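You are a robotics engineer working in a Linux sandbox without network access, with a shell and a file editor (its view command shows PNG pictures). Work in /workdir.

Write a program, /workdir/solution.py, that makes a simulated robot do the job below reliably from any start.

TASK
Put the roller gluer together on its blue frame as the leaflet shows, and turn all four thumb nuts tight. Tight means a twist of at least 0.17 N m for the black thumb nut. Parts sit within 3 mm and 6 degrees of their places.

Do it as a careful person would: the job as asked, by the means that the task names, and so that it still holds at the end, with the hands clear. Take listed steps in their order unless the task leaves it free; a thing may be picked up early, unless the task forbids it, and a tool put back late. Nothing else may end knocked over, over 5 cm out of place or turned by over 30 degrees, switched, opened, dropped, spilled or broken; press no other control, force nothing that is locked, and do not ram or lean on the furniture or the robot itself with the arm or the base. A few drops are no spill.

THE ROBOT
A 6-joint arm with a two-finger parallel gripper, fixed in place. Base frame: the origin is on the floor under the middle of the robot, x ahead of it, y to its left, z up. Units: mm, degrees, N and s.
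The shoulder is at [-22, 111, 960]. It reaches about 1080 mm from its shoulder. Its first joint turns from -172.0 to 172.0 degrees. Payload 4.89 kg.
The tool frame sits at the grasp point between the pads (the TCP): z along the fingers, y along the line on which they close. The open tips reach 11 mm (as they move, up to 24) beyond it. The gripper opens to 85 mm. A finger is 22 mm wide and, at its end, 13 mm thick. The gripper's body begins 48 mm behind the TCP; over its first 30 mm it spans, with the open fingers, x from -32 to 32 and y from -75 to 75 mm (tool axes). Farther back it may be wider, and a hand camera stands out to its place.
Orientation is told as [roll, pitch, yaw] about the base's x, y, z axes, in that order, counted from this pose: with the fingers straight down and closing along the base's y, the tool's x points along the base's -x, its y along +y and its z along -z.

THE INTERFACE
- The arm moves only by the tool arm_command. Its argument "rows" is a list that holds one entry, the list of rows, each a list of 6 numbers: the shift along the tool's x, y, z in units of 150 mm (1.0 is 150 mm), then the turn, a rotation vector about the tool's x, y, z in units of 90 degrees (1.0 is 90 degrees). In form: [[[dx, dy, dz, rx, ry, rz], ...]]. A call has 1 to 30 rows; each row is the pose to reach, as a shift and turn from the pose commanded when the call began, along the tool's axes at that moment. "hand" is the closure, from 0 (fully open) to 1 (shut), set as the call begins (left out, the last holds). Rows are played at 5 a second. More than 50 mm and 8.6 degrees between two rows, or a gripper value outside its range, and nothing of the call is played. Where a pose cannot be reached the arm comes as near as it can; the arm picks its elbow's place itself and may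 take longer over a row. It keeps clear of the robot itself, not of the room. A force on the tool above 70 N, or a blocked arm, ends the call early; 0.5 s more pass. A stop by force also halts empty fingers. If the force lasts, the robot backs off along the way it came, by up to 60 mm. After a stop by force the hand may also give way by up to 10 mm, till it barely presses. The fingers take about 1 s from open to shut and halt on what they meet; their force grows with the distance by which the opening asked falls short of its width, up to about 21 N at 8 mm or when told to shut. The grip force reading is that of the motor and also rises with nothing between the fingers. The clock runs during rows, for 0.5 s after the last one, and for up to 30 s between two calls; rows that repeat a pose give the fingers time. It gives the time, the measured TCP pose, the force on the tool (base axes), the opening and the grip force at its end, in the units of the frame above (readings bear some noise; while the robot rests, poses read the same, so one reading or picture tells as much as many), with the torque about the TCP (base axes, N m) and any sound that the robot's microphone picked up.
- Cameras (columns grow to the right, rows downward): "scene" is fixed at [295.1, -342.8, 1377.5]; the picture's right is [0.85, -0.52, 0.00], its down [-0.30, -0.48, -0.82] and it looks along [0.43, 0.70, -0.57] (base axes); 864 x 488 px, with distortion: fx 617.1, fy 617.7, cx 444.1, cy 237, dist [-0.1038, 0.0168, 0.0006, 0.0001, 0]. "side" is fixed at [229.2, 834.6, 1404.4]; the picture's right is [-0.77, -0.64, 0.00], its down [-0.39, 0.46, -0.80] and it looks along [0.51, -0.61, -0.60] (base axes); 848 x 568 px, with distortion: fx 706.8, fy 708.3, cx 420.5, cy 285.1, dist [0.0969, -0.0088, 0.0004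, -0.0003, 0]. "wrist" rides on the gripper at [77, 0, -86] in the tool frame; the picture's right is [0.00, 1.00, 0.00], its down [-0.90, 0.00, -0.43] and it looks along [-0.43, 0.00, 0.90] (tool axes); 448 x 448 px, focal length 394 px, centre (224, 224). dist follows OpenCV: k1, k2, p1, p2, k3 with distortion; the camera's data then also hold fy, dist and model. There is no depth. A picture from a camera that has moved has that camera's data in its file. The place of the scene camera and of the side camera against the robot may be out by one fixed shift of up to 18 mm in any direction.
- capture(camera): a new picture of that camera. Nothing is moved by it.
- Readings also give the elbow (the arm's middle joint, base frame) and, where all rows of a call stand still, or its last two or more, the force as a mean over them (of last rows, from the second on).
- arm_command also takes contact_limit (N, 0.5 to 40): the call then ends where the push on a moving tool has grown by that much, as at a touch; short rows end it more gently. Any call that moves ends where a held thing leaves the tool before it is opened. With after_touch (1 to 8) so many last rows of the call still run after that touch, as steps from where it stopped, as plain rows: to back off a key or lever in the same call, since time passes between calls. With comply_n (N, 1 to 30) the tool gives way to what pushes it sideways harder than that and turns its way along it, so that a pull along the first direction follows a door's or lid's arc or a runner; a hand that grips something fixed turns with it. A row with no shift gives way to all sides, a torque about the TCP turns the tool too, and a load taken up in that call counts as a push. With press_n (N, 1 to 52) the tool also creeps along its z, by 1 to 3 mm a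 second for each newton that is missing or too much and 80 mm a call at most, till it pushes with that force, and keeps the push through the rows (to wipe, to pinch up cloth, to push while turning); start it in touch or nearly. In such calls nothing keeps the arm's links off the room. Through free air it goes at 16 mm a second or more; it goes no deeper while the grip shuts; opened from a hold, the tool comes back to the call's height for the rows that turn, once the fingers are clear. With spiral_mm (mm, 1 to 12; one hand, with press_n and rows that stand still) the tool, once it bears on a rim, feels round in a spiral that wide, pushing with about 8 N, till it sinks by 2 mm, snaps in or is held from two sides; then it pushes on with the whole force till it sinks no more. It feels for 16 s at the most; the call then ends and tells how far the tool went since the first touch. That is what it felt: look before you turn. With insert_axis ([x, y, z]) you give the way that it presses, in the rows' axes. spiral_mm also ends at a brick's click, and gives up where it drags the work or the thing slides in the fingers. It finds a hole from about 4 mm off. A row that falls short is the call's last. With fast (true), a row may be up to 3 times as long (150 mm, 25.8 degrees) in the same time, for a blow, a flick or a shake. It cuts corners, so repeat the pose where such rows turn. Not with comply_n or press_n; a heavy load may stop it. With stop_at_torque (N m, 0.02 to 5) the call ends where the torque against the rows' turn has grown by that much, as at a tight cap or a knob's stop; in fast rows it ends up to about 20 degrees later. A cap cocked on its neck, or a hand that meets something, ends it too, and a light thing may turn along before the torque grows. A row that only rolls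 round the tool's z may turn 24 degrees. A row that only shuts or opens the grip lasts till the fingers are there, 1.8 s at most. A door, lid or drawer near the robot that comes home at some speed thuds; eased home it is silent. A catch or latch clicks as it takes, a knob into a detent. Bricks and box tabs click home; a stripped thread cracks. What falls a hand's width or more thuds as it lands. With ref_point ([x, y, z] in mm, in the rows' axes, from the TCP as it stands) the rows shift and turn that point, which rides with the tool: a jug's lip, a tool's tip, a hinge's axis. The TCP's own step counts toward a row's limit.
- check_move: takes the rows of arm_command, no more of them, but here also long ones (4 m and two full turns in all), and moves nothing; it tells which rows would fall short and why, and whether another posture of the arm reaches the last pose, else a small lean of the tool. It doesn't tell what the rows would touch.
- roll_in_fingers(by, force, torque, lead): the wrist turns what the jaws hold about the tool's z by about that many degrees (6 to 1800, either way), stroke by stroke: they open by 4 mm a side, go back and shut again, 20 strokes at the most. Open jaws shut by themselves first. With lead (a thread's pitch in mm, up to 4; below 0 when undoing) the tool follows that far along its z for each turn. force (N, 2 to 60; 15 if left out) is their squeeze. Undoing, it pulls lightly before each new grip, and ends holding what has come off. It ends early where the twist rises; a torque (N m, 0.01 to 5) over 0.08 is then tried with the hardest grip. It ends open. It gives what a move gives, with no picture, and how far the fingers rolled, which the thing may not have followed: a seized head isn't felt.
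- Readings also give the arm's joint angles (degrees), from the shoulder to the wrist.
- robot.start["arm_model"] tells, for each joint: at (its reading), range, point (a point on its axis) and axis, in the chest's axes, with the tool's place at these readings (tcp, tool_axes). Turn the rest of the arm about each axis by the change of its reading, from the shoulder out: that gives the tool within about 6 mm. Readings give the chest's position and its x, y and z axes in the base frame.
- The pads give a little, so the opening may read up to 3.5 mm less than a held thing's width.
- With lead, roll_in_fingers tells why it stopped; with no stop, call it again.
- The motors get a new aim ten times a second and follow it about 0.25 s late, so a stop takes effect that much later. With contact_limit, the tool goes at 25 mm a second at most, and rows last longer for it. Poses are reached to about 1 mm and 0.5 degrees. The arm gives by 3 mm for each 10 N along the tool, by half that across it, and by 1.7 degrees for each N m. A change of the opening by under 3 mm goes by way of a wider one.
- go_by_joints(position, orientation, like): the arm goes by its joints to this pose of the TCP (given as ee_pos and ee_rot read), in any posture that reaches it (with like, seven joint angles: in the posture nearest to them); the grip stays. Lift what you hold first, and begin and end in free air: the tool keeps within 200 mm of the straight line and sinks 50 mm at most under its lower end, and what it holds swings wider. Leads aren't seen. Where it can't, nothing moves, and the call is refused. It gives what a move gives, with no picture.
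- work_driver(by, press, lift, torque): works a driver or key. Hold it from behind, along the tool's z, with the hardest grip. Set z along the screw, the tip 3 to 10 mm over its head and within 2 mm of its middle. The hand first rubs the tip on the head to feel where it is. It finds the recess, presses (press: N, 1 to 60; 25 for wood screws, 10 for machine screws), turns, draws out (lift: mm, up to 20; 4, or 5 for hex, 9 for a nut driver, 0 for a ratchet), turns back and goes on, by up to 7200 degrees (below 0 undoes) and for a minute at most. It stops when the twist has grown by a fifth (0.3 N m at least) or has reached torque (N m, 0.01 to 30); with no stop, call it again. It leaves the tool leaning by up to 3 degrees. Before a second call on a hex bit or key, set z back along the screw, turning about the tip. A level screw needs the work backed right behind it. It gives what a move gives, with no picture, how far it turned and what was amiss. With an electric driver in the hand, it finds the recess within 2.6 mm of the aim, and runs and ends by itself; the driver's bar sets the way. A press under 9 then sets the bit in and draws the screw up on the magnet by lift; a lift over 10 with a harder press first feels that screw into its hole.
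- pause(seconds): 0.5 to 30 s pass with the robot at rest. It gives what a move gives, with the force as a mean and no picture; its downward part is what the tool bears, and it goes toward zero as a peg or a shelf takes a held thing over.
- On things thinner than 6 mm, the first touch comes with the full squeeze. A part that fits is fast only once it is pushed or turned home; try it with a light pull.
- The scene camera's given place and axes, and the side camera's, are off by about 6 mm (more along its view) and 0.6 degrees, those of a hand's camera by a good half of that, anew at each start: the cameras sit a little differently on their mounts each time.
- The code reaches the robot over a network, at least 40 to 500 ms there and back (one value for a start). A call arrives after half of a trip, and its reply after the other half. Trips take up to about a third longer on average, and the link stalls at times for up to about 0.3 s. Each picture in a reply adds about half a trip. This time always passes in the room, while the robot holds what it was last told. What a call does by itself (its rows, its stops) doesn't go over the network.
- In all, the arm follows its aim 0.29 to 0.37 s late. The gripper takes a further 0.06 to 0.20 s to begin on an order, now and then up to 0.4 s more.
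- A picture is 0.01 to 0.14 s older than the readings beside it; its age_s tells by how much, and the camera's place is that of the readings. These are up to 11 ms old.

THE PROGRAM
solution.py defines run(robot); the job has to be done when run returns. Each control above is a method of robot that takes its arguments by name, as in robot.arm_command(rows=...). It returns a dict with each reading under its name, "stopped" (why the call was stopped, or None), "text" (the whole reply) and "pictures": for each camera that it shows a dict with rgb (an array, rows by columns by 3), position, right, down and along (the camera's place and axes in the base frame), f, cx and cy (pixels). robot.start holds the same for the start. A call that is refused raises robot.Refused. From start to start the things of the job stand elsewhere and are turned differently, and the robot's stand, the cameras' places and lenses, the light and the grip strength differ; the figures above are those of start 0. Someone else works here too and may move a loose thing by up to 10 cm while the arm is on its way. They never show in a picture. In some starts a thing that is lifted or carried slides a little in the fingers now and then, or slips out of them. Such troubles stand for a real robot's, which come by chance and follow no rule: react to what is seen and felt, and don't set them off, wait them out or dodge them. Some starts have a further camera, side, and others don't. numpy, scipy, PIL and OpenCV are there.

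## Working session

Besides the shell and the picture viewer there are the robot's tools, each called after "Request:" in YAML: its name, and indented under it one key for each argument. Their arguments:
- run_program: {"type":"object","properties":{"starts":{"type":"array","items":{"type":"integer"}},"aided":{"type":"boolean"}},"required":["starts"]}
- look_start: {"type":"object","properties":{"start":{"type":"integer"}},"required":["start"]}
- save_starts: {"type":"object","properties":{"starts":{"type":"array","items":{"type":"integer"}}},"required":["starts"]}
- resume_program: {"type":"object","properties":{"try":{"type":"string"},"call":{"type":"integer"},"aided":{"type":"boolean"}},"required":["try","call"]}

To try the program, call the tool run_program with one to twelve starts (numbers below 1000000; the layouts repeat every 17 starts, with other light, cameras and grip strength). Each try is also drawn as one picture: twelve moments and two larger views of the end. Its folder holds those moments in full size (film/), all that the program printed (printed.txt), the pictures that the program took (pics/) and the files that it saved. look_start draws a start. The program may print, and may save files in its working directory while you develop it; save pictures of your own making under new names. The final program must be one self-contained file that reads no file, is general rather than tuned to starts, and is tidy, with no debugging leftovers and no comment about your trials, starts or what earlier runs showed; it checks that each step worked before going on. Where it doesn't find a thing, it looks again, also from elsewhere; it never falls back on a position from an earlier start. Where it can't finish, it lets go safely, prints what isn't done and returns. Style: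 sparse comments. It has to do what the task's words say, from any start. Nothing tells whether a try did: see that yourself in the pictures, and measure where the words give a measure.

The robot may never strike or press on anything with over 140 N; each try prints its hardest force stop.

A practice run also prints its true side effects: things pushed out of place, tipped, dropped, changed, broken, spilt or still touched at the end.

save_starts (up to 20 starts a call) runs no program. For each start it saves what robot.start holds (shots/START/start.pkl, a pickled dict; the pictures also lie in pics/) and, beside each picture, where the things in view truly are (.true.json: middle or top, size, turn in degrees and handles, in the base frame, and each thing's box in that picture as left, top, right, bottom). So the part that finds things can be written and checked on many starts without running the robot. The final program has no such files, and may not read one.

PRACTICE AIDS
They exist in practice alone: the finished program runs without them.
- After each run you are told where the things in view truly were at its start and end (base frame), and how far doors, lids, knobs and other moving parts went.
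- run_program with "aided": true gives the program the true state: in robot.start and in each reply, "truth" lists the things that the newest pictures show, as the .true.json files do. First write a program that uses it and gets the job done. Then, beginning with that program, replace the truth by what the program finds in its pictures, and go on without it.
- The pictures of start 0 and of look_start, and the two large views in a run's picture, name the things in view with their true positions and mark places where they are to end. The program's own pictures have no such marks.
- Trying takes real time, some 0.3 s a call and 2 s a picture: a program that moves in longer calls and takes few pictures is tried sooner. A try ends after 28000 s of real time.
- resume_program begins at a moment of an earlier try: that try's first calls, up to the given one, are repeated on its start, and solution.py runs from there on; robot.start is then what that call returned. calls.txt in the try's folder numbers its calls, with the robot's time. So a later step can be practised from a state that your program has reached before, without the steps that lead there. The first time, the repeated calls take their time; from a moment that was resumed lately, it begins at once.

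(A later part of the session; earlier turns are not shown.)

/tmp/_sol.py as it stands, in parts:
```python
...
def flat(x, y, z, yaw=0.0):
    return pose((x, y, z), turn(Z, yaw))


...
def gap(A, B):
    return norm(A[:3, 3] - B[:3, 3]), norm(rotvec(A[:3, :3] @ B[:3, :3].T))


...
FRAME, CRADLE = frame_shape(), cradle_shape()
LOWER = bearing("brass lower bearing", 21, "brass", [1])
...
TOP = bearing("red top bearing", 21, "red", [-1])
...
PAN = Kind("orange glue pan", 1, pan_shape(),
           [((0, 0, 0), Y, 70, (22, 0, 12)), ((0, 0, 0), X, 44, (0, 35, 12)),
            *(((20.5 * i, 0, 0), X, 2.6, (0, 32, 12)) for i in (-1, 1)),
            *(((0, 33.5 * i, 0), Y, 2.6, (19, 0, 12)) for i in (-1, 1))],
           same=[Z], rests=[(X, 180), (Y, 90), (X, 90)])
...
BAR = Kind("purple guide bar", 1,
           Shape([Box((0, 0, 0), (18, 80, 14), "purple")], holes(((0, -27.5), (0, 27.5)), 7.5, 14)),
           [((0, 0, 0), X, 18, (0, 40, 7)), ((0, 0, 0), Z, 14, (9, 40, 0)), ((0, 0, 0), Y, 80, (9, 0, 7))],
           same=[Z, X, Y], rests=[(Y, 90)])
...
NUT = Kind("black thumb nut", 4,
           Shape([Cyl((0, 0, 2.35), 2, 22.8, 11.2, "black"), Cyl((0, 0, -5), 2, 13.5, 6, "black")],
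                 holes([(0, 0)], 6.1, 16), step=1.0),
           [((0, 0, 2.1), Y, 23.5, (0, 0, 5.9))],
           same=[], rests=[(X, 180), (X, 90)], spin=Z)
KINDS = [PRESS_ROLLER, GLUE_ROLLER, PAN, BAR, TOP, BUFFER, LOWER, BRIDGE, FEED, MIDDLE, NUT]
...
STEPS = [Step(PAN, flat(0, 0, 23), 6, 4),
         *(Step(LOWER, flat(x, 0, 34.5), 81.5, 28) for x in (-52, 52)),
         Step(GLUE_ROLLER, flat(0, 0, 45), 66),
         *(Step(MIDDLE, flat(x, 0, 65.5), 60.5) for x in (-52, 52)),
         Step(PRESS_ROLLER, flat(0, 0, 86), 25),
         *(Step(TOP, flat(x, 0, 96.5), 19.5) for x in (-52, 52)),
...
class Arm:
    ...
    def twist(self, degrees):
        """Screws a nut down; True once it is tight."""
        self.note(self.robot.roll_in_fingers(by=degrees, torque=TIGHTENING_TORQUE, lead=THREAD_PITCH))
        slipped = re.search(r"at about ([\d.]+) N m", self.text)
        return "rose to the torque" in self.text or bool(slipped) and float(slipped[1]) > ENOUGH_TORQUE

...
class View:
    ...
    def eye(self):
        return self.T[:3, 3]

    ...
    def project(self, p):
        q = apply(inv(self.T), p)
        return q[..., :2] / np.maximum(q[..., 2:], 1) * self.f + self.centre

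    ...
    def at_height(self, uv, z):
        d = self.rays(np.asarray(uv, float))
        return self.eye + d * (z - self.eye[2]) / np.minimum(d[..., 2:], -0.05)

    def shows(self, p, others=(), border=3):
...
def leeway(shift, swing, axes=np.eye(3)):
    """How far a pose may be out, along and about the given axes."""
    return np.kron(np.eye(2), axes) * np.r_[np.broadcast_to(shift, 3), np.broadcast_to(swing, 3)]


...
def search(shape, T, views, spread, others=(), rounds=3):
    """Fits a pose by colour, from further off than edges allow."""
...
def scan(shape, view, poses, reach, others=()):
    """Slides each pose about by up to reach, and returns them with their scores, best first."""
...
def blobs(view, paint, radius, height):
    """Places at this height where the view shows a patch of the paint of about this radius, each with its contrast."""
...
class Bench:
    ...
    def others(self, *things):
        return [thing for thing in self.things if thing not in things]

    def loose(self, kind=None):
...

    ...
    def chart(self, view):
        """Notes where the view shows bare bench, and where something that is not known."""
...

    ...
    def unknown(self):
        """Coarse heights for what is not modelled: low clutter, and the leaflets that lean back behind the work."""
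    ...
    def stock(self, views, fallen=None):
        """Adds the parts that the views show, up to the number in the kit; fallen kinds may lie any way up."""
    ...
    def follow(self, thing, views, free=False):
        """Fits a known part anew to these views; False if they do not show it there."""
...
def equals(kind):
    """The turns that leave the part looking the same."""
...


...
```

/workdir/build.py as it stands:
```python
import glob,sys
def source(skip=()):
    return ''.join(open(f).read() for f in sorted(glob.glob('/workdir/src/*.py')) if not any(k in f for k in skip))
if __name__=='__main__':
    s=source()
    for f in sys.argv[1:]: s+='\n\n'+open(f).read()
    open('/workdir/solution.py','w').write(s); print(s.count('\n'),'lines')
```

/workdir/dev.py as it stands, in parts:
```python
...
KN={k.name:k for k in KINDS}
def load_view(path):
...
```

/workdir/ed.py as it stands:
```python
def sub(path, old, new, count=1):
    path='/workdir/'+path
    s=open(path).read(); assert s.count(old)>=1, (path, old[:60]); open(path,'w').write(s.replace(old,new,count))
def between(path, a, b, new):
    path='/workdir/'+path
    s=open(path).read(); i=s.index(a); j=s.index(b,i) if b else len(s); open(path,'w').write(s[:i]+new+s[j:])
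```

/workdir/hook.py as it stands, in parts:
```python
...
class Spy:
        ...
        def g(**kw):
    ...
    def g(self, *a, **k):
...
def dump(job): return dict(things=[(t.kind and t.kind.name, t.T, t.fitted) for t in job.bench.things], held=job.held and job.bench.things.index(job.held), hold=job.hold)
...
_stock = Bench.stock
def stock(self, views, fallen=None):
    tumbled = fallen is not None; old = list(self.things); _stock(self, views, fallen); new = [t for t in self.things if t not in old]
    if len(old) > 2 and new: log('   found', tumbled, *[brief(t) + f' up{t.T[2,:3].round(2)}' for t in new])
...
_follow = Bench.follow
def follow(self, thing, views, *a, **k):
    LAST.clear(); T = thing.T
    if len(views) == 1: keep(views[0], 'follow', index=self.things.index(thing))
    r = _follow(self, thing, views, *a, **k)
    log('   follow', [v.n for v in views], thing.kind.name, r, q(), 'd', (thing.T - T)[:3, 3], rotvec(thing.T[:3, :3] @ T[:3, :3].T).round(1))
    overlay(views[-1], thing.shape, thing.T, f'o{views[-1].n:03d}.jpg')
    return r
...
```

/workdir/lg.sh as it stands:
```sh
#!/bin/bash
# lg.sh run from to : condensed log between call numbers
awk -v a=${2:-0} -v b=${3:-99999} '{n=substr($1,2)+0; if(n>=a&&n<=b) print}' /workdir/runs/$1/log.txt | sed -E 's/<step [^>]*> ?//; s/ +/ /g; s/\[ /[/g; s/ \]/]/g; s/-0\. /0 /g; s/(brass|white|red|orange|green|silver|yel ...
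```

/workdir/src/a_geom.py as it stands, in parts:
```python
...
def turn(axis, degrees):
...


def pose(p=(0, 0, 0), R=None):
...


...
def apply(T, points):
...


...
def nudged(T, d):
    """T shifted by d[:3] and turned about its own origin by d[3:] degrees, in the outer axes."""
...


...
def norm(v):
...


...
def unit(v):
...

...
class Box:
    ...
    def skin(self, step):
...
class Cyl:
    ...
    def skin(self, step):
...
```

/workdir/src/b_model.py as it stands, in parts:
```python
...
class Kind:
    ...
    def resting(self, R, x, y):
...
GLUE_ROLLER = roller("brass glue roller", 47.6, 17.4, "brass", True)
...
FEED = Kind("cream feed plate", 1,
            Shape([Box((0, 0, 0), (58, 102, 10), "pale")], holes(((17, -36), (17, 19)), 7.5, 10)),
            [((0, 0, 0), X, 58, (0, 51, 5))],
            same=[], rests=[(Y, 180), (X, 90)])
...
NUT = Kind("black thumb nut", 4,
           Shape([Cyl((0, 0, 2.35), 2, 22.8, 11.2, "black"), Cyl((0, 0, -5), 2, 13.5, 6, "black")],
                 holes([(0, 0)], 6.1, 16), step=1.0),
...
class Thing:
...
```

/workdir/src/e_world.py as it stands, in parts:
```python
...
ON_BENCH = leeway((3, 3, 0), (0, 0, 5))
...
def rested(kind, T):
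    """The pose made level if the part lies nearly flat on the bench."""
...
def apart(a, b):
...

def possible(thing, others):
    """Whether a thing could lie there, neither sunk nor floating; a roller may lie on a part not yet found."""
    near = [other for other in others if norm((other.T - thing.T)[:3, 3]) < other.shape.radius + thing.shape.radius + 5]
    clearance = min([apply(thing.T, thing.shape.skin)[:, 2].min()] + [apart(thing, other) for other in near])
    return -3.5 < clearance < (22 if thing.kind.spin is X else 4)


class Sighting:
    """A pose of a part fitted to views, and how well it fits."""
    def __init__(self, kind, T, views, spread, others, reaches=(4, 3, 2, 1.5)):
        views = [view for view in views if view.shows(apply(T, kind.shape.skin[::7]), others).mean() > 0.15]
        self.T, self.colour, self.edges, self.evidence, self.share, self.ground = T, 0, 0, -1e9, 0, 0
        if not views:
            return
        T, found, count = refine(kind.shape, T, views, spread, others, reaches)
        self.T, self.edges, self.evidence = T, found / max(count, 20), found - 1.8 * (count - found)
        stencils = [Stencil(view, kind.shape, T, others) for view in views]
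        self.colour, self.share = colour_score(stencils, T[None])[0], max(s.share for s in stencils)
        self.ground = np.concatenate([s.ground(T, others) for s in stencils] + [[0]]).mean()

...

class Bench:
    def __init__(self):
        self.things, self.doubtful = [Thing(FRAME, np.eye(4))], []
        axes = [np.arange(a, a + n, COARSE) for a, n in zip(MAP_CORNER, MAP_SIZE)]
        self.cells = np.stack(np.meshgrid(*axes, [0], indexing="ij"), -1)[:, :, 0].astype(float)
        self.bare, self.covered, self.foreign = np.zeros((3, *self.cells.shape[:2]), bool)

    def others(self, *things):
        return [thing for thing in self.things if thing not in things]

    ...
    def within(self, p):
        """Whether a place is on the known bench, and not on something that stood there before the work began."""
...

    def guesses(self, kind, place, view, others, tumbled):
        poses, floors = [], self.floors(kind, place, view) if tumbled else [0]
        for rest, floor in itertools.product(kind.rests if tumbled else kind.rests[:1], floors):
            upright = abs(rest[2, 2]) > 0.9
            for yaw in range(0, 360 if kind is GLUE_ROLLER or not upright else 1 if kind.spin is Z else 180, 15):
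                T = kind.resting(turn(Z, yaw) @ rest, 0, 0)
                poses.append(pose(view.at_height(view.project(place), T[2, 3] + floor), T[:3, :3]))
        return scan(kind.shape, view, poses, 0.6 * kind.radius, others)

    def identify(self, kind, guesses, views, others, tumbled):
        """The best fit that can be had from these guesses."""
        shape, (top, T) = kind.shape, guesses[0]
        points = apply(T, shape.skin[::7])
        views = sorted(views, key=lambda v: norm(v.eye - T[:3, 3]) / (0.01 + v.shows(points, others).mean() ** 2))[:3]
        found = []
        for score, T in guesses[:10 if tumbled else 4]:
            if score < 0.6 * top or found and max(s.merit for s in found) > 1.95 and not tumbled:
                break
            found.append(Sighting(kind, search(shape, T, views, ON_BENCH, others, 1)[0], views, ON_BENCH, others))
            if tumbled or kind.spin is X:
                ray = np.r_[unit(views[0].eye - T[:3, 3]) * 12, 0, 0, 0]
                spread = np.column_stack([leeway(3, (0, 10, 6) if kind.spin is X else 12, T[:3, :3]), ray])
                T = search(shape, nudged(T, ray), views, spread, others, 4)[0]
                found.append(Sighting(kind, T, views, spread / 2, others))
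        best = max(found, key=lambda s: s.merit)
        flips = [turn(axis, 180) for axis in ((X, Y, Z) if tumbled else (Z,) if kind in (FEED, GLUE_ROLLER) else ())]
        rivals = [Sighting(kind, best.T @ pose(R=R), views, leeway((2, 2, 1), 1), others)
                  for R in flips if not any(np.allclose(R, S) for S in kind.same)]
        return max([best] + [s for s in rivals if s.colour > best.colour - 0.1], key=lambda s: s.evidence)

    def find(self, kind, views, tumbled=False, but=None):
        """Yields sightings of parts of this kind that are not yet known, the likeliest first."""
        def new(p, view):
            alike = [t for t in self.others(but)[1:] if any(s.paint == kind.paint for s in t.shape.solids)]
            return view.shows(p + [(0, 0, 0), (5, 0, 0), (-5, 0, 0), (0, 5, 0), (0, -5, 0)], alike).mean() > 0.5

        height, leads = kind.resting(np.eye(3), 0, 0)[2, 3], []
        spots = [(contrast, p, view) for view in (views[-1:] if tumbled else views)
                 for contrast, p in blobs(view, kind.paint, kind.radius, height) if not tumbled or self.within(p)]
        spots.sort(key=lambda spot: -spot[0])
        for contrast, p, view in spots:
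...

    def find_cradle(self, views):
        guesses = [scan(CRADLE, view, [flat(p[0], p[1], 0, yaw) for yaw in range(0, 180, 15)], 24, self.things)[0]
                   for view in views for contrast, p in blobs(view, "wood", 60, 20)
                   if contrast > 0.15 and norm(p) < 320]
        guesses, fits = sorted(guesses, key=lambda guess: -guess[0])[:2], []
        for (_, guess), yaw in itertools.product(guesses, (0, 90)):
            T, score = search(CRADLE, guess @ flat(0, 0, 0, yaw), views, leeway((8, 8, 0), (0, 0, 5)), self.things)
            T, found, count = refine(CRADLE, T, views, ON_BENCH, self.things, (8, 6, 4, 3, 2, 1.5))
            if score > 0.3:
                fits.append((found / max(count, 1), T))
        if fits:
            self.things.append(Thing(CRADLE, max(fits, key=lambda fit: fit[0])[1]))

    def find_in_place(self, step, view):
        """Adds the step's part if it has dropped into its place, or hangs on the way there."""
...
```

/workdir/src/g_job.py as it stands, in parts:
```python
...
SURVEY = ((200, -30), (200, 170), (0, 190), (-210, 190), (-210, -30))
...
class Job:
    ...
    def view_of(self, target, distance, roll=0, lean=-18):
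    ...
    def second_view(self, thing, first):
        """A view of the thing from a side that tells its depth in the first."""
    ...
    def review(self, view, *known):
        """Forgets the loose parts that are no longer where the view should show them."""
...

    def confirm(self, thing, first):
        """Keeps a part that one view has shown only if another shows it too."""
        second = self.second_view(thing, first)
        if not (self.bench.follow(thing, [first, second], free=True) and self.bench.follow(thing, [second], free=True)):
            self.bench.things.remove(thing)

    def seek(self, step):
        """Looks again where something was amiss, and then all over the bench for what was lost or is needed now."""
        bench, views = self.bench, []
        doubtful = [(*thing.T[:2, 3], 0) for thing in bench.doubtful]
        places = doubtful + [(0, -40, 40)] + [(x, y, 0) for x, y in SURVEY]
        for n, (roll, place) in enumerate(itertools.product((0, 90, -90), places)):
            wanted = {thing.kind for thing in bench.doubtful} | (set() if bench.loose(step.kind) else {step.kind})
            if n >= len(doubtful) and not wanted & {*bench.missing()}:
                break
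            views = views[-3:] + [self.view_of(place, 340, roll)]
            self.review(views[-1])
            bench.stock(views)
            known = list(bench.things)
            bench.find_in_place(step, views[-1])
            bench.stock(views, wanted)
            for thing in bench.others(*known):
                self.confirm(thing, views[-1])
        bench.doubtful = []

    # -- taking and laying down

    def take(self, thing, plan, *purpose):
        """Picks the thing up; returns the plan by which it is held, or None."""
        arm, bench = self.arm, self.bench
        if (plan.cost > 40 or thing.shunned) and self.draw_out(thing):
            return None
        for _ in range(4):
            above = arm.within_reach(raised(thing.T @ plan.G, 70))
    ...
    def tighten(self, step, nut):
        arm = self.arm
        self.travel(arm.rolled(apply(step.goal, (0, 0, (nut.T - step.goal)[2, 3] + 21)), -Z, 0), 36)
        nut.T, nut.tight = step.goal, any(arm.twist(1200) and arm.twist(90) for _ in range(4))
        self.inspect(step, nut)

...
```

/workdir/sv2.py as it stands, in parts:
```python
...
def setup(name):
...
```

View /workdir/m_b.png

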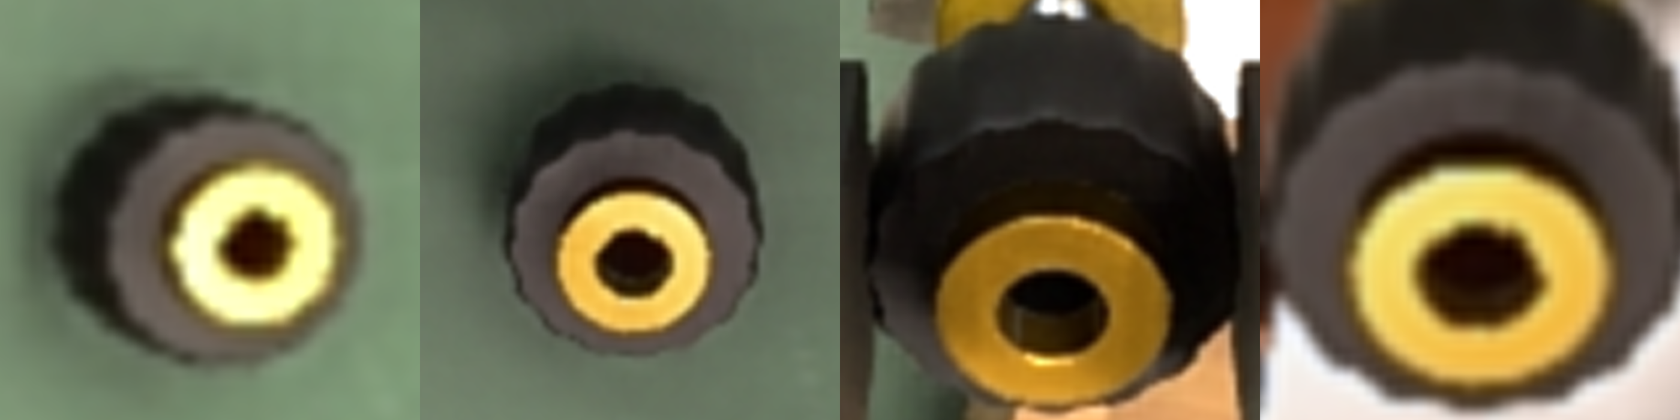

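```bash
cd /workdir; cp -r src src_028; cat > e1.py <<'EOF'
from ed import *
sub('src/b_model.py' if '13.5, 6, "black"' in open('src/b_model.py').read() else 'src/a_geom.py', '13.5, 6, "black"', '13.5, 6, "brass"')
between('src/e_world.py', '    def guesses(self, kind', '    def find_cradle', '''    def guesses(self, kind, place, view, others, tumbled):
        """Rough poses of a part seen in this direction, a few for each way that it could lie, with their scores."""
        found, floors = [], self.floors(kind, place, view) if tumbled else [0]
        for rest, floor in itertools.product(kind.rests if tumbled else kind.rests[:1], floors):
            upright = abs(rest[2, 2]) > 0.9
            yaws = range(0, 360 if kind is GLUE_ROLLER or not upright else 1 if kind.spin is Z else 180, 15)
            poses = [kind.resting(turn(Z, yaw) @ rest, 0, 0) for yaw in yaws]
            middle = view.at_height(view.project(place), poses[0][2, 3] + floor)
            found += scan(kind.shape, view, [pose(middle, T[:3, :3]) for T in poses], 0.6 * kind.radius, others)[:4]
        return sorted(found, key=lambda guess: -guess[0])

    def identify(self, kind, guesses, views, tumbled):
        """The best fit that can be had from these guesses."""
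        shape, others, (top, T) = kind.shape, self.things, guesses[0]
        points = apply(T, shape.skin[::7])
        views = sorted(views, key=lambda v: norm(v.eye - T[:3, 3]) / (0.01 + v.shows(points, others).mean() ** 2))[:3]
        found = []
        for score, T in guesses[:14]:
            if score < 0.6 * top or found and max(s.merit for s in found) > 1.95 and not tumbled:
                break
            found.append(Sighting(kind, search(shape, T, views, ON_BENCH, others, 1)[0], views, ON_BENCH, others))
            if tumbled or kind.spin is X:
                ray = np.r_[unit(views[0].eye - T[:3, 3]) * 12, 0, 0, 0]
                spread = np.column_stack([leeway(3, (0, 10, 6) if kind.spin is X else 12, T[:3, :3]), ray])
                T = search(shape, nudged(T, ray), views, spread, others, 4)[0]
                found.append(Sighting(kind, T, views, spread / 2, others))
        axes = (X, Y, Z) if tumbled else (Z,) if kind in (FEED, GLUE_ROLLER) else ()
        return right_way_round(kind, max(found, key=lambda s: s.merit), axes, views, others)

    def find(self, kind, views, tumbled):
        """Yields sightings of parts of this kind that are not yet known, the likeliest first."""
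        def new(p, view):
            alike = [t for t in self.things[1:] if any(s.paint == kind.paint for s in t.shape.solids)]
            return view.shows(p + [(0, 0, 0), (5, 0, 0), (-5, 0, 0), (0, 5, 0), (0, -5, 0)], alike).mean() > 0.5

        height, leads = kind.resting(np.eye(3), 0, 0)[2, 3], []
        spots = [(contrast, p, view) for view in (views[-1:] if tumbled else views)
                 for contrast, p in blobs(view, kind.paint, kind.radius, height) if not tumbled or self.within(p)]
        spots.sort(key=lambda spot: -spot[0])
        for contrast, p, view in spots:
            if len(leads) == 12 or contrast <= 0.25 * spots[0][0]:
                break
            if sum(norm(p - q) < 20 for _, q, _ in leads) < 2 and new(p, view):
                leads.append((self.guesses(kind, p, view, self.things, tumbled), p, view))
        for guesses, p, view in sorted(leads, key=lambda lead: -lead[0][0][0])[:2 * kind.count + 3]:
            if guesses[0][0] > 0.2 and new(p, view):
                seen = self.identify(kind, guesses, views, tumbled)
                if seen.sound and seen.ground > 0.35 and possible(Thing(kind.shape, seen.T, kind), self.things):
                    yield seen

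''')
sub('src/e_world.py', '''class Bench:
''', '''def right_way_round(kind, seen, axes, views, others):
    """The sighting, or that of the part turned over about one of these axes, whichever the edges bear out."""
    flips = [R for R in (turn(axis, 180) for axis in axes) if not any(np.allclose(R, S) for S in kind.same)]
    rivals = [Sighting(kind, seen.T @ pose(R=R), views, leeway((2, 2, 1), 1), others) for R in flips]
    return max([seen] + [s for s in rivals if s.colour > seen.colour - 0.1], key=lambda s: s.evidence)


class Bench:
''')
EOF
python e1.py; grep -n "def between" -A8 ed.py; cat sv2.py | head -30
```

```text
4:def between(path, a, b, new):
5-    path='/workdir/'+path
6-    s=open(path).read(); i=s.index(a); j=s.index(b,i) if b else len(s); open(path,'w').write(s[:i]+new+s[j:])
# survey sets (raw pictures) from runs; frame pose + mount cached
from dev import *
from PIL import Image
import os
def raw(run):
    fs=sorted(glob.glob(f'runs/{run}/pics/*_wrist.json'))[1:]; out=[]
    for f in fs:
        j=json.load(open(f)); j['rgb']=np.array(Image.open(f[:-5]+'.png').convert('RGB')); out.append(j)
    return out
def pics(name):
    if isinstance(name,int): return [dict(p,w=w) for n,p,T,w in ld.shots(name)]
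    return raw(name)[:10]
def setup(name):
    P=pics(name); c=f'cache/{name}.pkl'; mount=GIVEN_MOUNT.copy(); V=[View(p,flat(0,0,-BENCH),mount,p.get('w',85)) for p in P]
    if os.path.exists(c): F,m=pickle.load(open(c,'rb')); mount[:]=m
    else:
        p=max(blobs(V[0],'blue',75,30),key=lambda b:b[0])[1]
        g=scan(FRAME,V[0],[flat(p[0],p[1],0,a)@flat(0,25,0) for a in range(0,360,15)],24)
        F,sc=search(FRAME,g[0][1],V[:5],leeway((5,5,3),(0,0,4)))
        F,su=calibrate(mount,F,V[:5],(8,6,4,3,2)); F,su=calibrate(mount,F,V,(4,3,2,2,1.5,1.5)); pickle.dump((F,mount),open(c,'wb'))
    for v in V: v.tool=inv(F)@v.tool
    return V,flat(0,0,BENCH)@F
def layout(name): return name%17 if isinstance(name,int) else int(name.split('start')[1])%17
def sets(): return list(range(17))+[os.path.basename(d) for d in sorted(glob.glob('runs/*')) if os.path.exists(d+'/log.txt') and int(os.path.basename(d)[:3])>=19 and os.path.exists(d+'/truth0.pkl')]
if __name__=='__main__':
    import sys
    for name in eval(sys.argv[1]):
        V,F=setup(name); t=time.time(); B=Bench(); B.find_cradle(V); B.stock(V); B.stock(V); t=time.time()-t; msg=[]
        for tr in ld.truth(layout(name)):
            k=KN[tr['name']]; c=apply(inv(F),tr['centre']); cand=B.loose(k)
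```

```bash
cd /workdir; cat > t30.py <<'EOF'
# tumbled search on upright parts of the survey views
from sv2 import *
import sys
for j in eval(sys.argv[1]):
    if not os.path.exists(f'cache/things{j}.pkl'): continue
    th=pickle.load(open(f'cache/things{j}.pkl','rb')); V,_=setup(j); B=Bench()
    B.things+=[Thing(KN[n].shape if n else CRADLE,T,KN.get(n)) for n,T in th[1:]]
    for v in V: B.chart(v)
    B.foreign=B.unknown()>0; out=[]; t0=time.time()
    for t in B.loose():
        keep=list(B.things); B.things=B.others(t); p=apply(t.T,t.shape.skin[::5])
        v=max(V[5:],key=lambda v:v.shows(p,B.things).mean()-norm(v.project(t.T[:3,3])-v.centre)/2000)
        B.stock([v],{t.kind}); new=B.others(*keep)
        if not new: out.append(f'MISS {t.kind.name}')
        else:
            d,a=min((gap(new[0].T,P) for P in t.T@equals(t.kind)),key=lambda g:g[1])
            if d>4 or a>12: out.append(f'{t.kind.name} d{d:.0f} a{a:.0f} z{new[0].T[2,3]-t.T[2,3]:.0f}')
        B.things=keep
    print(j,out,round(time.time()-t0),flush=True)
EOF
export OMP_NUM_THREADS=1; python t30.py 'range(0,17,2)' > a.log 2>&1 & python t30.py 'range(1,17,2)' > b.log 2>&1; wait; cat a.log b.log
```

```text
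0 ['MISS red top bearing', 'MISS red top bearing', 'MISS yellow rubber buffer', 'MISS yellow rubber buffer', 'MISS cream feed plate', 'white middle bearing d4 a1 z4', 'MISS black thumb nut', 'MISS black thumb nut'] 30
2 ['MISS orange glue pan', 'MISS purple guide bar', 'MISS red top bearing', 'yellow rubber buffer d187 a90 z25', 'yellow rubber buffer d86 a90 z25', 'MISS black thumb nut', 'MISS black thumb nut'] 34
4 ['orange glue pan d1 a180 z-0', 'MISS purple guide bar', 'MISS red top bearing', 'MISS red top bearing', 'MISS yellow rubber buffer', 'MISS silver bridge plate', 'MISS black thumb nut', 'MISS black thumb nut'] 26
8 ['MISS orange glue pan', 'MISS red top bearing', 'MISS red top bearing', 'MISS yellow rubber buffer', 'MISS yellow rubber buffer', 'MISS brass lower bearing', 'MISS black thumb nut', 'MISS black thumb nut'] 29
10 ['MISS red top bearing', 'MISS yellow rubber buffer', 'yellow rubber buffer d89 a90 z25', 'MISS white middle bearing', 'MISS black thumb nut', 'MISS black thumb nut'] 42
12 ['MISS orange glue pan', 'MISS red top bearing', 'MISS yellow rubber buffer', 'MISS silver bridge plate', 'MISS black thumb nut', 'MISS black thumb nut', 'MISS black thumb nut'] 33
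14 ['MISS red top bearing', 'MISS red top bearing', 'MISS yellow rubber buffer', 'MISS yellow rubber buffer', 'MISS brass lower bearing', 'MISS cream feed plate', 'MISS black thumb nut', 'MISS black thumb nut'] 33
16 ['MISS green press roller', 'orange glue pan d1 a180 z-0', 'MISS red top bearing', 'MISS black thumb nut', 'MISS black thumb nut', 'MISS black thumb nut', 'MISS black thumb nut'] 27
1 ['MISS red top bearing', 'yellow rubber buffer d2 a15 z-0', 'MISS yellow rubber buffer', 'MISS brass lower bearing', 'MISS black thumb nut', 'MISS black thumb nut', 'MISS black thumb nut', 'MISS black thumb nut'] 46
3 ['MISS orange glue pan', 'MISS red top bearing', 'MISS red top bearing', 'MISS yellow rubber buffer', 'MISS yellow rubber buffer', 'MISS black thumb nut', 'MISS black thumb nut'] 45
5 ['MISS yellow rubber buffer', 'silver bridge plate d4 a3 z4', 'MISS black thumb nut', 'MISS black thumb nut', 'MISS black thumb nut'] 32
7 ['MISS orange glue pan', 'MISS red top bearing', 'MISS red top bearing', 'MISS yellow rubber buffer', 'MISS yellow rubber buffer', 'MISS brass lower bearing', 'MISS cream feed plate', 'MISS black thumb nut', 'MISS black thumb nut', 'MISS black thumb nut', 'MISS black thumb nut'] 35
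9 ['MISS red top bearing', 'MISS yellow rubber buffer', 'MISS black thumb nut', 'MISS black thumb nut', 'MISS black thumb nut'] 27
11 ['MISS purple guide bar', 'MISS red top bearing', 'yellow rubber buffer d73 a73 z27', 'yellow rubber buffer d117 a73 z27', 'MISS brass lower bearing', 'MISS cream feed plate', 'MISS white middle bearing', 'MISS black thumb nut', 'MISS black thumb nut', 'MISS black thumb nut'] 47
13 ['MISS orange glue pan', 'MISS red top bearing', 'MISS yellow rubber buffer', 'white middle bearing d4 a1 z4', 'MISS white middle bearing', 'MISS black thumb nut', 'MISS black thumb nut', 'MISS black thumb nut', 'MISS black thumb nut'] 20
15 ['MISS red top bearing', 'yellow rubber buffer d154 a67 z28', 'MISS white middle bearing', 'MISS black thumb nut', 'MISS black thumb nut', 'MISS black thumb nut'] 36
```

```bash
cd /workdir; cat > t31.py <<'EOF'
from sv2 import *
import sys
j=int(sys.argv[1])
th=pickle.load(open(f'cache/things{j}.pkl','rb')); V,_=setup(j); B=Bench()
B.things+=[Thing(KN[n].shape if n else CRADLE,T,KN.get(n)) for n,T in th[1:]]
for v in V: B.chart(v)
B.foreign=B.unknown()>0; print(len(V))
for t in B.loose():
    keep=list(B.things); B.things=B.others(t); p=apply(t.T,t.shape.skin[::5]); k=t.kind
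    v=max(V[5:],key=lambda v:v.shows(p,B.things).mean()-norm(v.project(t.T[:3,3])-v.centre)/2000)
    bl=sorted(blobs(v,k.paint,k.radius,k.resting(np.eye(3),0,0)[2,3]),key=lambda b:norm(b[1]-t.T[:3,3]))
    s=B.identify(k,B.guesses(k,t.T[:3,3],v,B.things,True),[v],True)
    print(k.name,t.T[:3,3].round(),f'shown {v.shows(p,B.things).mean():.2f}','within',B.within(t.T[:3,3]),'blob',bl and (round(float(bl[0][0]),2),round(norm(bl[0][1]-t.T[:3,3]))),f'{s.colour:.2f} {s.edges:.2f} {s.ground:.2f}',(s.T-t.T)[:3,3].round(1),possible(Thing(k.shape,s.T,k),B.things))
    B.things=keep
EOF
export OMP_NUM_THREADS=1; python t31.py 0
```

```text
10
green press roller [134.   3.  16.] shown 1.00 within True blob (0.48, 3) 0.80 0.88 0.94 [-0.2  0.7 -2.9] True
brass glue roller [-25. 151.  36.] shown 1.00 within True blob (0.35, 14) 0.80 0.91 0.98 [ 0.  -0.1 -0.3] True
orange glue pan [-176.   16.   12.] shown 1.00 within True blob (0.31, 10) 0.56 0.96 0.59 [-0.1 -0.4 -0. ] True
purple guide bar [-126. -129.    7.] shown 1.00 within True blob (0.35, 14) 0.87 0.98 0.66 [-0.1 -0.2 -0. ] True
red top bearing [-278.   -4.   11.] shown 1.00 within True blob (0.48, 1) 0.92 0.98 0.66 [-3.1  1.3 -7.9] False
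red top bearing [-124.  -64.   11.] shown 1.00 within True blob (0.5, 3) 0.96 0.92 0.73 [0.3 0.3 0.1] True
yellow rubber buffer [  68. -123.    5.] shown 1.00 within True blob (0.46, 3) 0.89 1.00 0.67 [-3.5 -1.6 -6.9] False
yellow rubber buffer [125.  82.   5.] shown 1.00 within True blob (0.43, 1) 0.89 1.00 0.79 [-1.5 -0.3 -3.4] False
brass lower bearing [-75. 252.  11.] shown 1.00 within True blob (0.51, 2) 0.93 0.93 0.98 [-0.3  0.6 -1. ] True
brass lower bearing [-219. -127.   11.] shown 1.00 within True blob (0.45, 1) 0.83 0.93 0.93 [-0.1 -1.4 -1.1] True
silver bridge plate [217. 155.  13.] shown 1.00 within True blob (0.16, 10) 0.71 0.99 0.82 [-0.5  0.1  2.6] True
cream feed plate [120. 161.   5.] shown 1.00 within True blob (0.34, 7) 0.76 1.00 0.90 [-0.7  0.3 -1.6] False
white middle bearing [-206.  -64.   21.] shown 1.00 within True blob (0.54, 1) 0.90 1.00 0.99 [-0.1 -0.3  0. ] True
white middle bearing [-187.  141.   21.] shown 1.00 within True blob (0.53, 3) 0.93 0.99 0.99 [ 0.5 -0.8  3.8] True
black thumb nut [-119.   33.    8.] shown 1.00 within True blob (0.51, 2) 0.88 1.00 0.99 [-0.   0.3  0. ] True
black thumb nut [162. -88.   8.] shown 1.00 within True blob (0.51, 1) 0.85 1.00 0.97 [-0.7 -0.3 -6.8] False
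black thumb nut [ 98. -73.   8.] shown 1.00 within True blob (0.5, 1) 0.84 1.00 0.99 [ -3.6   0.9 -20.3] False
black thumb nut [153.  29.   8.] shown 1.00 within True blob (0.42, 2) 0.82 0.98 0.97 [ 0.2  0.2 -0. ] True
```

```bash
cd /workdir; cat > e1.py <<'EOF'
from ed import *
between('src/e_world.py', '    def identify(self, kind', '    def find(self, kind', '''    def identify(self, kind, guesses, views, tumbled):
        """The best fit that can be had from these guesses; a part is taken to lie flat unless it is clearly askew."""
        shape, others, (top, T) = kind.shape, self.things, guesses[0]
        points = apply(T, shape.skin[::7])
        views = sorted(views, key=lambda v: norm(v.eye - T[:3, 3]) / (0.01 + v.shows(points, others).mean() ** 2))[:3]
        level, askew = [], []
        for score, T in guesses[:14]:
            if score < 0.6 * top or not tumbled and any(s.merit > 1.95 for s in level + askew):
                break
            level.append(Sighting(kind, search(shape, T, views, ON_BENCH, others, 1)[0], views, ON_BENCH, others))
            if tumbled or kind.spin is X:
                ray = np.r_[unit(views[0].eye - T[:3, 3]) * 12, 0, 0, 0]
                spread = np.column_stack([leeway(3, (0, 10, 6) if kind.spin is X else 12, T[:3, :3]), ray])
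                T = search(shape, nudged(T, ray), views, spread, others, 4)[0]
                askew.append(Sighting(kind, T, views, spread / 2, others))

        def worth(seen):
            return seen.merit + 0.15 * (seen in level and kind.spin is not X) + possible(kind, seen.T, others)

        axes = (X, Y, Z) if tumbled else (Z,) if kind in (FEED, GLUE_ROLLER) else ()
        return right_way_round(kind, max(level + askew, key=worth), axes, views, others)

''')
sub('src/e_world.py', '''def possible(thing, others):
    """Whether a thing could lie there, neither sunk nor floating; a roller may lie on a part not yet found."""
    near = [other for other in others if norm((other.T - thing.T)[:3, 3]) < other.shape.radius + thing.shape.radius + 5]
    clearance = min([apply(thing.T, thing.shape.skin)[:, 2].min()] + [apart(thing, other) for other in near])
    return -3.5 < clearance < (22 if thing.kind.spin is X else 4)
''', '''def possible(kind, T, others):
    """Whether a part could lie there, neither sunk nor floating; a roller may lie on a part not yet found."""
    near = [other for other in others if norm((other.T - T)[:3, 3]) < other.shape.radius + kind.shape.radius + 5]
    clearance = min([apply(T, kind.shape.skin)[:, 2].min()] + [apart(Thing(kind.shape, T), other) for other in near])
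    return -3.5 < clearance < (22 if kind.spin is X else 4)
''')
s=open('src/e_world.py').read().replace('possible(Thing(kind.shape, seen.T, kind), self.things)','possible(kind, seen.T, self.things)'); open('src/e_world.py','w').write(s)
EOF
python e1.py; grep -n "possible(" src/*.py; export OMP_NUM_THREADS=1; python t30.py 'range(0,17,2)' > a.log 2>&1 & python t30.py 'range(1,17,2)' > b.log 2>&1; wait; cat a.log b.log
```

```text
src/e_world.py:42:def possible(kind, T, others):
src/e_world.py:180:            return seen.merit + 0.15 * (seen in level and kind.spin is not X) + possible(kind, seen.T, others)
src/e_world.py:203:                if seen.sound and seen.ground > 0.35 and possible(kind, seen.T, self.things):
src/e_world.py:225:            if seen.sound and possible(kind, seen.T, self.things):
0 [] 23
2 ['MISS purple guide bar'] 27
4 ['orange glue pan d1 a180 z-0'] 28
8 [] 32
10 [] 36
12 [] 31
14 ['MISS black thumb nut'] 34
16 ['orange glue pan d1 a180 z-0'] 35
1 ['red top bearing d1 a180 z-0'] 34
3 ['red top bearing d0 a180 z-0'] 44
5 [] 38
7 ['MISS black thumb nut'] 39
9 [] 29
11 ['MISS black thumb nut'] 39
13 ['orange glue pan d2 a180 z-0'] 26
15 [] 37
```

```bash
cd /workdir; cat > t32.py <<'EOF'
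from sv2 import *
import sys
rows=[]
def fc(s):
    # edges=found/count ; evidence=2.8 found-1.8 count
    c=s.evidence/(2.8*s.edges-1.8) if abs(2.8*s.edges-1.8)>1e-6 else np.nan
    return s.edges*c,c
def test(tag,k,T,views,others):
    s=Sighting(k,T,views,leeway((2,2,1),2),others)
    if not s.sound or s.share<0.8: return
    riv=[Sighting(k,s.T@pose(R=turn(a,180)),views,leeway((2,2,1),1),others) for a in (X,Y,Z) if not any(np.allclose(turn(a,180),S) for S in k.same)]
    rows.append((tag,k.name,fc(s),[fc(r) for r in riv if r.colour>s.colour-.1]))
KS=(LOWER,TOP,FEED,PAN,NUT)
if sys.argv[1]=='a':
  for j in range(17):
    if not os.path.exists(f'cache/things{j}.pkl'): continue
    th=pickle.load(open(f'cache/things{j}.pkl','rb')); V,_=setup(j); B=Bench()
    B.things+=[Thing(KN[n].shape if n else CRADLE,T,KN.get(n)) for n,T in th[1:]]
    for t in B.loose():
        if t.kind in KS[:4]:
            for v in V: test('far',t.kind,t.T,[v],B.others(t))
else:
  for f in sorted(glob.glob('runs/02[678]_start*/v*follow.pkl')):
    d=pickle.load(open(f,'rb')); i=d['index']
    if d['things'][i][0] not in [k.name for k in KS[:4]] or d['things'][i][1][2,3]>22: continue
    v,th,d=load_view(f); t=th[i]; test('near',t.kind,t.T,[v],[o for o in th if o is not t])
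pickle.dump(rows,open(f'flip_{sys.argv[1]}.pkl','wb'))
EOF
export OMP_NUM_THREADS=1; python t32.py a & python t32.py b; wait; cat > t33.py <<'EOF'
import pickle, numpy as np, collections
np.set_printoptions(suppress=True,precision=0,linewidth=200)
R=pickle.load(open('flip_a.pkl','rb'))+pickle.load(open('flip_b.pkl','rb'))
G=collections.defaultdict(list)
for tag,k,s,r in R:
    if r: G[tag,k].append((s,r))
for key,v in sorted(G.items()):
    out=f'{key} n{len(v)} own{np.nanmedian([s for s,r in v],0)} rival{np.nanmedian([r[0] for s,r in v],0)}'
    for p in (0.4,0.7,1.0,1.8):
        e=lambda a:a[0]-p*(a[1]-a[0]); d=np.array([e(s)-max(map(e,r)) for s,r in v]); d=d[np.isfinite(d)]
        out+=f' | p{p} {np.percentile(d,[0,10,50])}'
    print(out)
EOF
python t33.py
```

```text
('far', 'brass lower bearing') n118 own[186. 199.] rival[147. 173.] | p0.4 [16. 27. 39.] | p0.7 [16. 27. 42.] | p1.0 [16. 27. 43.] | p1.8 [14. 26. 50.]
('far', 'cream feed plate') n45 own[224. 245.] rival[195. 245.] | p0.4 [17. 28. 40.] | p0.7 [21. 34. 49.] | p1.0 [23. 38. 57.] | p1.8 [28. 48. 80.]
('far', 'orange glue pan') n34 own[294. 315.] rival[195. 217.] | p0.4 [57. 62. 98.] | p0.7 [54. 59. 97.] | p1.0 [50. 55. 95.] | p1.8 [38. 48. 91.]
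('far', 'red top bearing') n91 own[162. 167.] rival[158. 192.] | p0.4 [-31.   6.  15.] | p0.7 [-25.  13.  24.] | p1.0 [-19.  20.  33.] | p1.8 [-3. 36. 57.]
('near', 'brass lower bearing') n58 own[155. 163.] rival[127. 134.] | p0.4 [13. 24. 30.] | p0.7 [10. 24. 30.] | p1.0 [ 6. 23. 30.] | p1.8 [-4. 20. 31.]
('near', 'cream feed plate') n25 own[218. 220.] rival[188. 219.] | p0.4 [30. 39. 42.] | p0.7 [36. 47. 51.] | p1.0 [42. 55. 60.] | p1.8 [58. 77. 83.]
('near', 'orange glue pan') n42 own[252. 323.] rival[158. 217.] | p0.4 [25. 63. 89.] | p0.7 [ 7. 55. 85.] | p1.0 [-10.  46.  81.] | p1.8 [-56.  22.  71.]
('near', 'red top bearing') n57 own[137. 140.] rival[136. 163.] | p0.4 [ 4.  8. 12.] | p0.7 [10. 15. 19.] | p1.0 [16. 23. 26.] | p1.8 [32. 43. 47.]
```

```bash
cd /workdir; cat > t34.py <<'EOF'
from sv2 import *
_r=right_way_round
import sv2, dev
def rw(kind,seen,axes,views,others):
    flips=[R for R in (turn(axis,180) for axis in axes) if not any(np.allclose(R,S) for S in kind.same)]
    for s in [seen]+[Sighting(kind,seen.T@pose(R=R),views,leeway((2,2,1),1),others) for R in flips]: print('   ',f'{s.colour:.2f} {s.edges:.2f} {s.ground:.2f} ev{s.evidence:.0f}',s.T[:3,3].round(1),'up',s.T[2,:3].round(2))
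    return _r(kind,seen,axes,views,others)
dev.__dict__['right_way_round']=rw
for j,k in ((4,PAN),(16,PAN),(1,TOP),(3,TOP),(2,BAR),(14,NUT)):
    th=pickle.load(open(f'cache/things{j}.pkl','rb')); V,_=setup(j); B=Bench()
    B.things+=[Thing(KN[n].shape if n else CRADLE,T,KN.get(n)) for n,T in th[1:]]
    for v in V: B.chart(v)
    B.foreign=B.unknown()>0
    for t in B.loose(k):
        keep=list(B.things); B.things=B.others(t); p=apply(t.T,t.shape.skin[::5])
        v=max(V[5:],key=lambda v:v.shows(p,B.things).mean()-norm(v.project(t.T[:3,3])-v.centre)/2000)
        print(j,k.name,t.T[:3,3].round(1),f'{v.shows(p,B.things).mean():.2f}',B.within(t.T[:3,3])); B.stock([v],{t.kind}); B.things=keep
EOF
OMP_NUM_THREADS=1 python t34.py
```

```text
4 orange glue pan [-191.7  115.1   12. ] 1.00 True
    0.89 0.82 0.73 ev165 [-192.   115.2   12. ] up [-0. -0.  1.]
    0.84 0.96 0.58 ev196 [-192.9  115.6   10.3] up [-0.05  0.01 -1.  ]
    0.84 0.96 0.58 ev196 [-192.9  115.6   10.3] up [ 0.05 -0.01 -1.  ]
16 orange glue pan [-259.7 -119.1   12. ] 1.00 True
    0.93 0.82 0.58 ev150 [-259.7 -119.    12. ] up [-0.  0.  1.]
    0.85 0.96 0.46 ev173 [-260.1 -119.8   11. ] up [-0.05 -0.02 -1.  ]
    0.85 0.96 0.46 ev173 [-260.1 -119.8   11. ] up [ 0.05  0.02 -1.  ]
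1 red top bearing [-249.1  -96.9   10.5] 1.00 True
    0.93 0.96 0.86 ev110 [-249.1  -97.    10.5] up [0. 0. 1.]
    0.93 0.82 0.81 ev75 [-249.4  -97.1   10.5] up [ 0.03 -0.01 -1.  ]
    0.93 0.82 0.81 ev77 [-249.4  -97.    10.5] up [-0.03  0.01 -1.  ]
1 red top bearing [-154.   -38.2   10.5] 1.00 True
    0.95 0.78 0.86 ev48 [-153.7  -38.1   10.5] up [-0. -0.  1.]
    0.96 0.78 0.81 ev57 [-153.5  -38.2   10.6] up [-0.02  0.01 -1.  ]
    0.96 0.77 0.81 ev55 [-153.5  -38.2   10.6] up [ 0.02 -0.01 -1.  ]
3 red top bearing [-66.4 -78.1  10.5] 1.00 True
    0.94 0.83 0.96 ev90 [-66.3 -78.1  10.5] up [-0. -0.  1.]
    0.96 0.84 0.96 ev102 [-66.1 -78.4  10.5] up [-0.02  0.   -1.  ]
    0.96 0.84 0.96 ev102 [-66.1 -78.5  10.4] up [ 0.03 -0.   -1.  ]
3 red top bearing [-109.  -133.7   10.5] 1.00 True
    0.95 0.96 0.98 ev121 [-108.7 -133.6   10.5] up [-0. -0.  1.]
    0.94 0.77 0.93 ev55 [-108.6 -133.7   10.3] up [-0.01 -0.   -1.  ]
    0.94 0.77 0.93 ev55 [-108.6 -133.7   10.3] up [ 0.01  0.   -1.  ]
2 purple guide bar [-190.7  147.1    7. ] 1.00 True
    0.74 0.98 0.35 ev133 [-190.9  147.     7. ] up [-0. -0.  1.]
14 black thumb nut [189.4   6.7   8. ] 1.00 True
    0.83 0.99 1.00 ev126 [189.2   6.8   8. ] up [ 0. -0.  1.]
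    0.56 0.77 1.00 ev63 [188.8   7.5   8. ] up [-0. -0. -1.]
    0.55 0.77 1.00 ev63 [188.8   7.5   8. ] up [ 0.  0. -1.]
    0.83 0.99 1.00 ev127 [189.1   6.8   8. ] up [-0.  0.  1.]
14 black thumb nut [200.8 -52.    8. ] 1.00 True
    0.81 1.00 0.97 ev125 [200.  -51.3   8. ] up [-0.  0.  1.]
    0.56 0.76 0.97 ev53 [199.7 -51.2   8.1] up [-0.01 -0.01 -1.  ]
    0.56 0.75 0.97 ev52 [199.7 -51.2   8.1] up [ 0.01  0.01 -1.  ]
    0.81 1.00 0.97 ev124 [200.  -51.3   8. ] up [ 0.01 -0.01  1.  ]
14 black thumb nut [  85.9 -164.3    8. ] 0.03 True
    0.52 0.49 0.90 ev-21 [ 56.6 -77.   11.4] up [0. 1. 0.]
    0.39 0.15 0.87 ev-71 [ 56.5 -76.6  11.4] up [ 0. -1. -0.]
    0.39 0.15 0.87 ev-71 [ 56.5 -76.6  11.4] up [-0.  1. -0.]
    0.49 0.53 0.92 ev-15 [ 56.7 -76.8  11.3] up [-0. -1. -0.]
    0.52 0.63 0.95 ev-2 [ 77.7 -43.    8. ] up [ 0.  0. -1.]
    0.52 0.55 0.95 ev-12 [ 79.5 -43.6   7.8] up [-0. -0.  1.]
    0.52 0.55 0.95 ev-12 [ 79.5 -43.6   7.8] up [0. 0. 1.]
    0.48 0.63 0.97 ev-2 [ 77.8 -43.3   8. ] up [-0. -0. -1.]
14 black thumb nut [59.9 59.9  8. ] 1.00 True
    0.78 0.97 0.85 ev134 [59.6 60.1  8. ] up [ 0. -0.  1.]
    0.49 0.68 0.85 ev21 [57.5 61.3  8.4] up [ 0.  0. -1.]
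    0.49 0.67 0.85 ev15 [57.5 61.3  8.4] up [-0. -0. -1.]
    0.78 0.97 0.84 ev134 [59.6 60.1  7.9] up [-0.  0.  1.]
```

```bash
cd /workdir; cat > e1.py <<'EOF'
from ed import *
sub('src/e_world.py', 'found - 1.8 * (count - found)', '2 * found - count')
sub('src/e_world.py', '''    return max([seen] + [s for s in rivals if s.colour > seen.colour - 0.1], key=lambda s: s.evidence)
''', '''    rivals = [rival for rival in rivals if rival.colour > seen.colour - 0.1]
    return max([seen] + rivals, key=lambda s: s.evidence + 15 * (s.T[2, 2] > 0.9))
''')
between('src/e_world.py', '    def stock(self, views', '    def follow(self', '''    def stock(self, views, tumbled=False):
        """Adds the parts that the views show, up to the number in the kit; tumbled ones may lie any way up."""
        for kind in KINDS:
            missing, found = self.missing().count(kind), []
            for seen in self.find(kind, views, tumbled) if missing else ():
                found.append((seen.merit, Thing(kind.shape, rested(kind, seen.T), kind)))
                self.things.append(found[-1][1])
                if sum(merit > 1.9 for merit, _ in found) >= missing:
                    break
            for _, thing in sorted(found, key=lambda item: -item[0])[missing:]:
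                self.things.remove(thing)

''')
between('src/g_job.py', '    def confirm(self', '    # -- taking and laying', '''    def confirm(self, thing, first):
        """Keeps a part that one view has shown only if another shows it too, and judges from both which way up it is."""
        bench, kind, others = self.bench, thing.kind, self.bench.others(thing)
        views = [first, self.second_view(thing, first)]
        if bench.follow(thing, views, free=True):
            seen = Sighting(kind, thing.T, views, leeway((2, 2, 1), 1), others)
            thing.T = rested(kind, right_way_round(kind, seen, (X, Y, Z), views, others).T)
            if bench.follow(thing, views[1:], free=True):
                return
        bench.things.remove(thing)

    def seek(self, step):
        """Looks again where something was amiss, and then all over the bench for what was lost or is needed now."""
        bench, views = self.bench, []
        doubtful = [(*thing.T[:2, 3], 0) for thing in bench.doubtful]
        places = doubtful + [(0, -40, 40)] + [(x, y, 0) for x, y in SURVEY]
        for n, (roll, place) in enumerate(itertools.product((0, 90, -90), places)):
            wanted = {thing.kind for thing in bench.doubtful} | (set() if bench.loose(step.kind) else {step.kind})
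            if n >= len(doubtful) and not wanted & {*bench.missing()}:
                break
            views = views[-3:] + [self.view_of(place, 340, roll)]
            self.review(views[-1])
            known = list(bench.things)
            bench.find_in_place(step, views[-1])
            bench.stock(views, tumbled=True)
            for thing in bench.others(*known):
                self.confirm(thing, views[-1])
        bench.doubtful = []

''')
sub('src/g_job.py', '''        nut.T, nut.tight = step.goal, any(arm.twist(1200) and arm.twist(90) for _ in range(4))
''', '''        stops = [arm.twist(1200), arm.twist(900)]
        while sum(stops) < 2 and len(stops) < 5:
            stops.append(arm.twist(600))
        nut.T, nut.tight = step.goal, sum(stops) == 2
''')
sub('hook.py', '''def stock(self, views, fallen=None):
    tumbled = fallen is not None; old = list(self.things); _stock(self, views, fallen);''', '''def stock(self, views, tumbled=False):
    old = list(self.things); _stock(self, views, tumbled);''')
EOF
python e1.py; sed -i 's/B.stock(\[v\],{t.kind})/B.stock([v],True)/' t30.py t34.py; grep -h "roll_in_fingers" runs/028*/log.txt | sed -E 's/.*by.: ([0-9]+).*rolled: ([0-9.]+) \| strokes: ([0-9]+)(.*)/\1 \2 \4/' | cut -c1-60 | awk '{k=$1" "($3==""?"nostop":$5" "$6" "$7" "$8" "$9); n[k]++; s[k]=s[k]" "int($2)} END{for(k in n) print k, n[k], substr(s[k],1,260)}'; sed -n '/    def take/,/    def parking_spots/p' src/g_job.py | tail -n 28
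```

```text
1200 nostop 50  1050 720 1050 1050 1050 1050 1050 1050 1050 1050 1050 1050 1050 1050 1050 720 1050 1050 1050 1050 1050 1050 1050 1050 1050 1050 1050 1050 1050 1050 1050 900 900 1050 900 900 900 1050 1050 1050 1050 1050 1050 1050 1050 1050 1050 1050 1050 1050
90 the twist at the wrist 41  1 1 1 1 29 0 0 0 1 0 0 79 0 0 0 0 0 1 1 1 0 0 1 0 1 16 1 1 0 1 1 0 0 0 0 0 0 0 0 0 0
1200 the twist at the wrist 43  1 693 693 61 673 674 721 41 20 677 16 9 92 691 1 721 0 663 663 686 727 667 667 680 706 692 671 743 672 679 721 721 742 666 691 739 684 661 662 680 710 663 663
1200 the grip shut on nothing 1  720
90 nostop 5  90 90 90 90 90
1200 it turns too hard, or 5  680 679 680 680 680
            bench.doubtful.append(thing)
            if arrived:
                arm.grip(plan.opening)
            return None
        hold = inv(arm.tool) @ T @ inv(plan.H)
        self.held, self.grip_width, thing.shunned = thing, arm.width, []
        self.hold = shifted(hold, (inv(plan.H) - hold)[1, 3] * Y)
        return plan

    def close_in(self, T):
        """Lowers the open hand to T; False if it touches something or does not get there."""
        arm = self.arm
        rows = arm.rows([arm.within_reach(raised(T, height)) for height in (55, 30)] + [raised(T, 9)], 8)
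        for _ in range(3):
            if not arm.play(rows + arm.line(rows[-1] if rows else arm.tool, T, 3) + [T], contact_limit=6):
                return False
            if not 1.6 < gap(arm.tool, T)[0] < 4.5:
                break
            rows = []
        return gap(arm.tool, T)[0] < 2.5

    def release(self, opening):
        thing, self.held = self.held, None
        thing.T = levelled(thing.kind, self.arm.tool @ self.hold)
        self.arm.grip(opening)
        return thing

    def parking_spots(self, space, R):
```

```bash
cd /workdir; ls runs/028_start109/state02[0-1]* runs/028_start110/state019* ; ls runs/026_start37/state* | tail -4; ./lg.sh 026_start37 0 9999 140 | grep -n -E 'left the tool|lose' | tail; sed -n 205,207p runs/028_start109/calls.txt; cat > res.py <<'EOF'
RESUME = '/workdir/runs/028_start109/state0206.pkl'; LIMIT[0] = 1500
_ls = load_state
def load_state(job, path):
    _ls(job, path); job.bench.doubtful = [Thing(NUT.shape, flat(18.3, -26.3, 149), NUT)]; del STEPS[13:]
EOF
python build.py hook.py res.py; awk 'length>120' src/*.py
```

```text
runs/028_start109/state0203.pkl
runs/028_start109/state0207.pkl
runs/028_start110/state0193.pkl
runs/028_start110/state0197.pkl
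runs/026_start37/state0264.pkl
runs/026_start37/state0272.pkl
runs/026_start37/state0276.pkl
runs/026_start37/state0292.pkl
222:[229 1109s] close_in .
224:[230 1111s] = close_in True
244:[250 1418s] close_in .
246:[251 1421s] = close_in True
256:[262 1460s] close_in .
258:[263 1464s] = close_in True
268:[274 1494s] close_in .
270:[275 1498s] = close_in True
290:[297 1702s] close_in .
292:[298 1706s] = close_in True
205 616.1 s arm_command
206 618.0 s pause
207 620.1 s arm_command
2023 lines
        """Keeps a part that one view has shown only if another shows it too, and judges from both which way up it is."""
```

```bash
cd /workdir; sed -i 's/"""Keeps a part that one view has shown only if another shows it too, and judges from both which way up it is."""/"""Keeps a part that one view has shown only if another shows it too; both tell which way up it is."""/' src/g_job.py; sed -i 's/state0206/state0207/' res.py; python build.py hook.py res.py
```

```text
2023 lines
```

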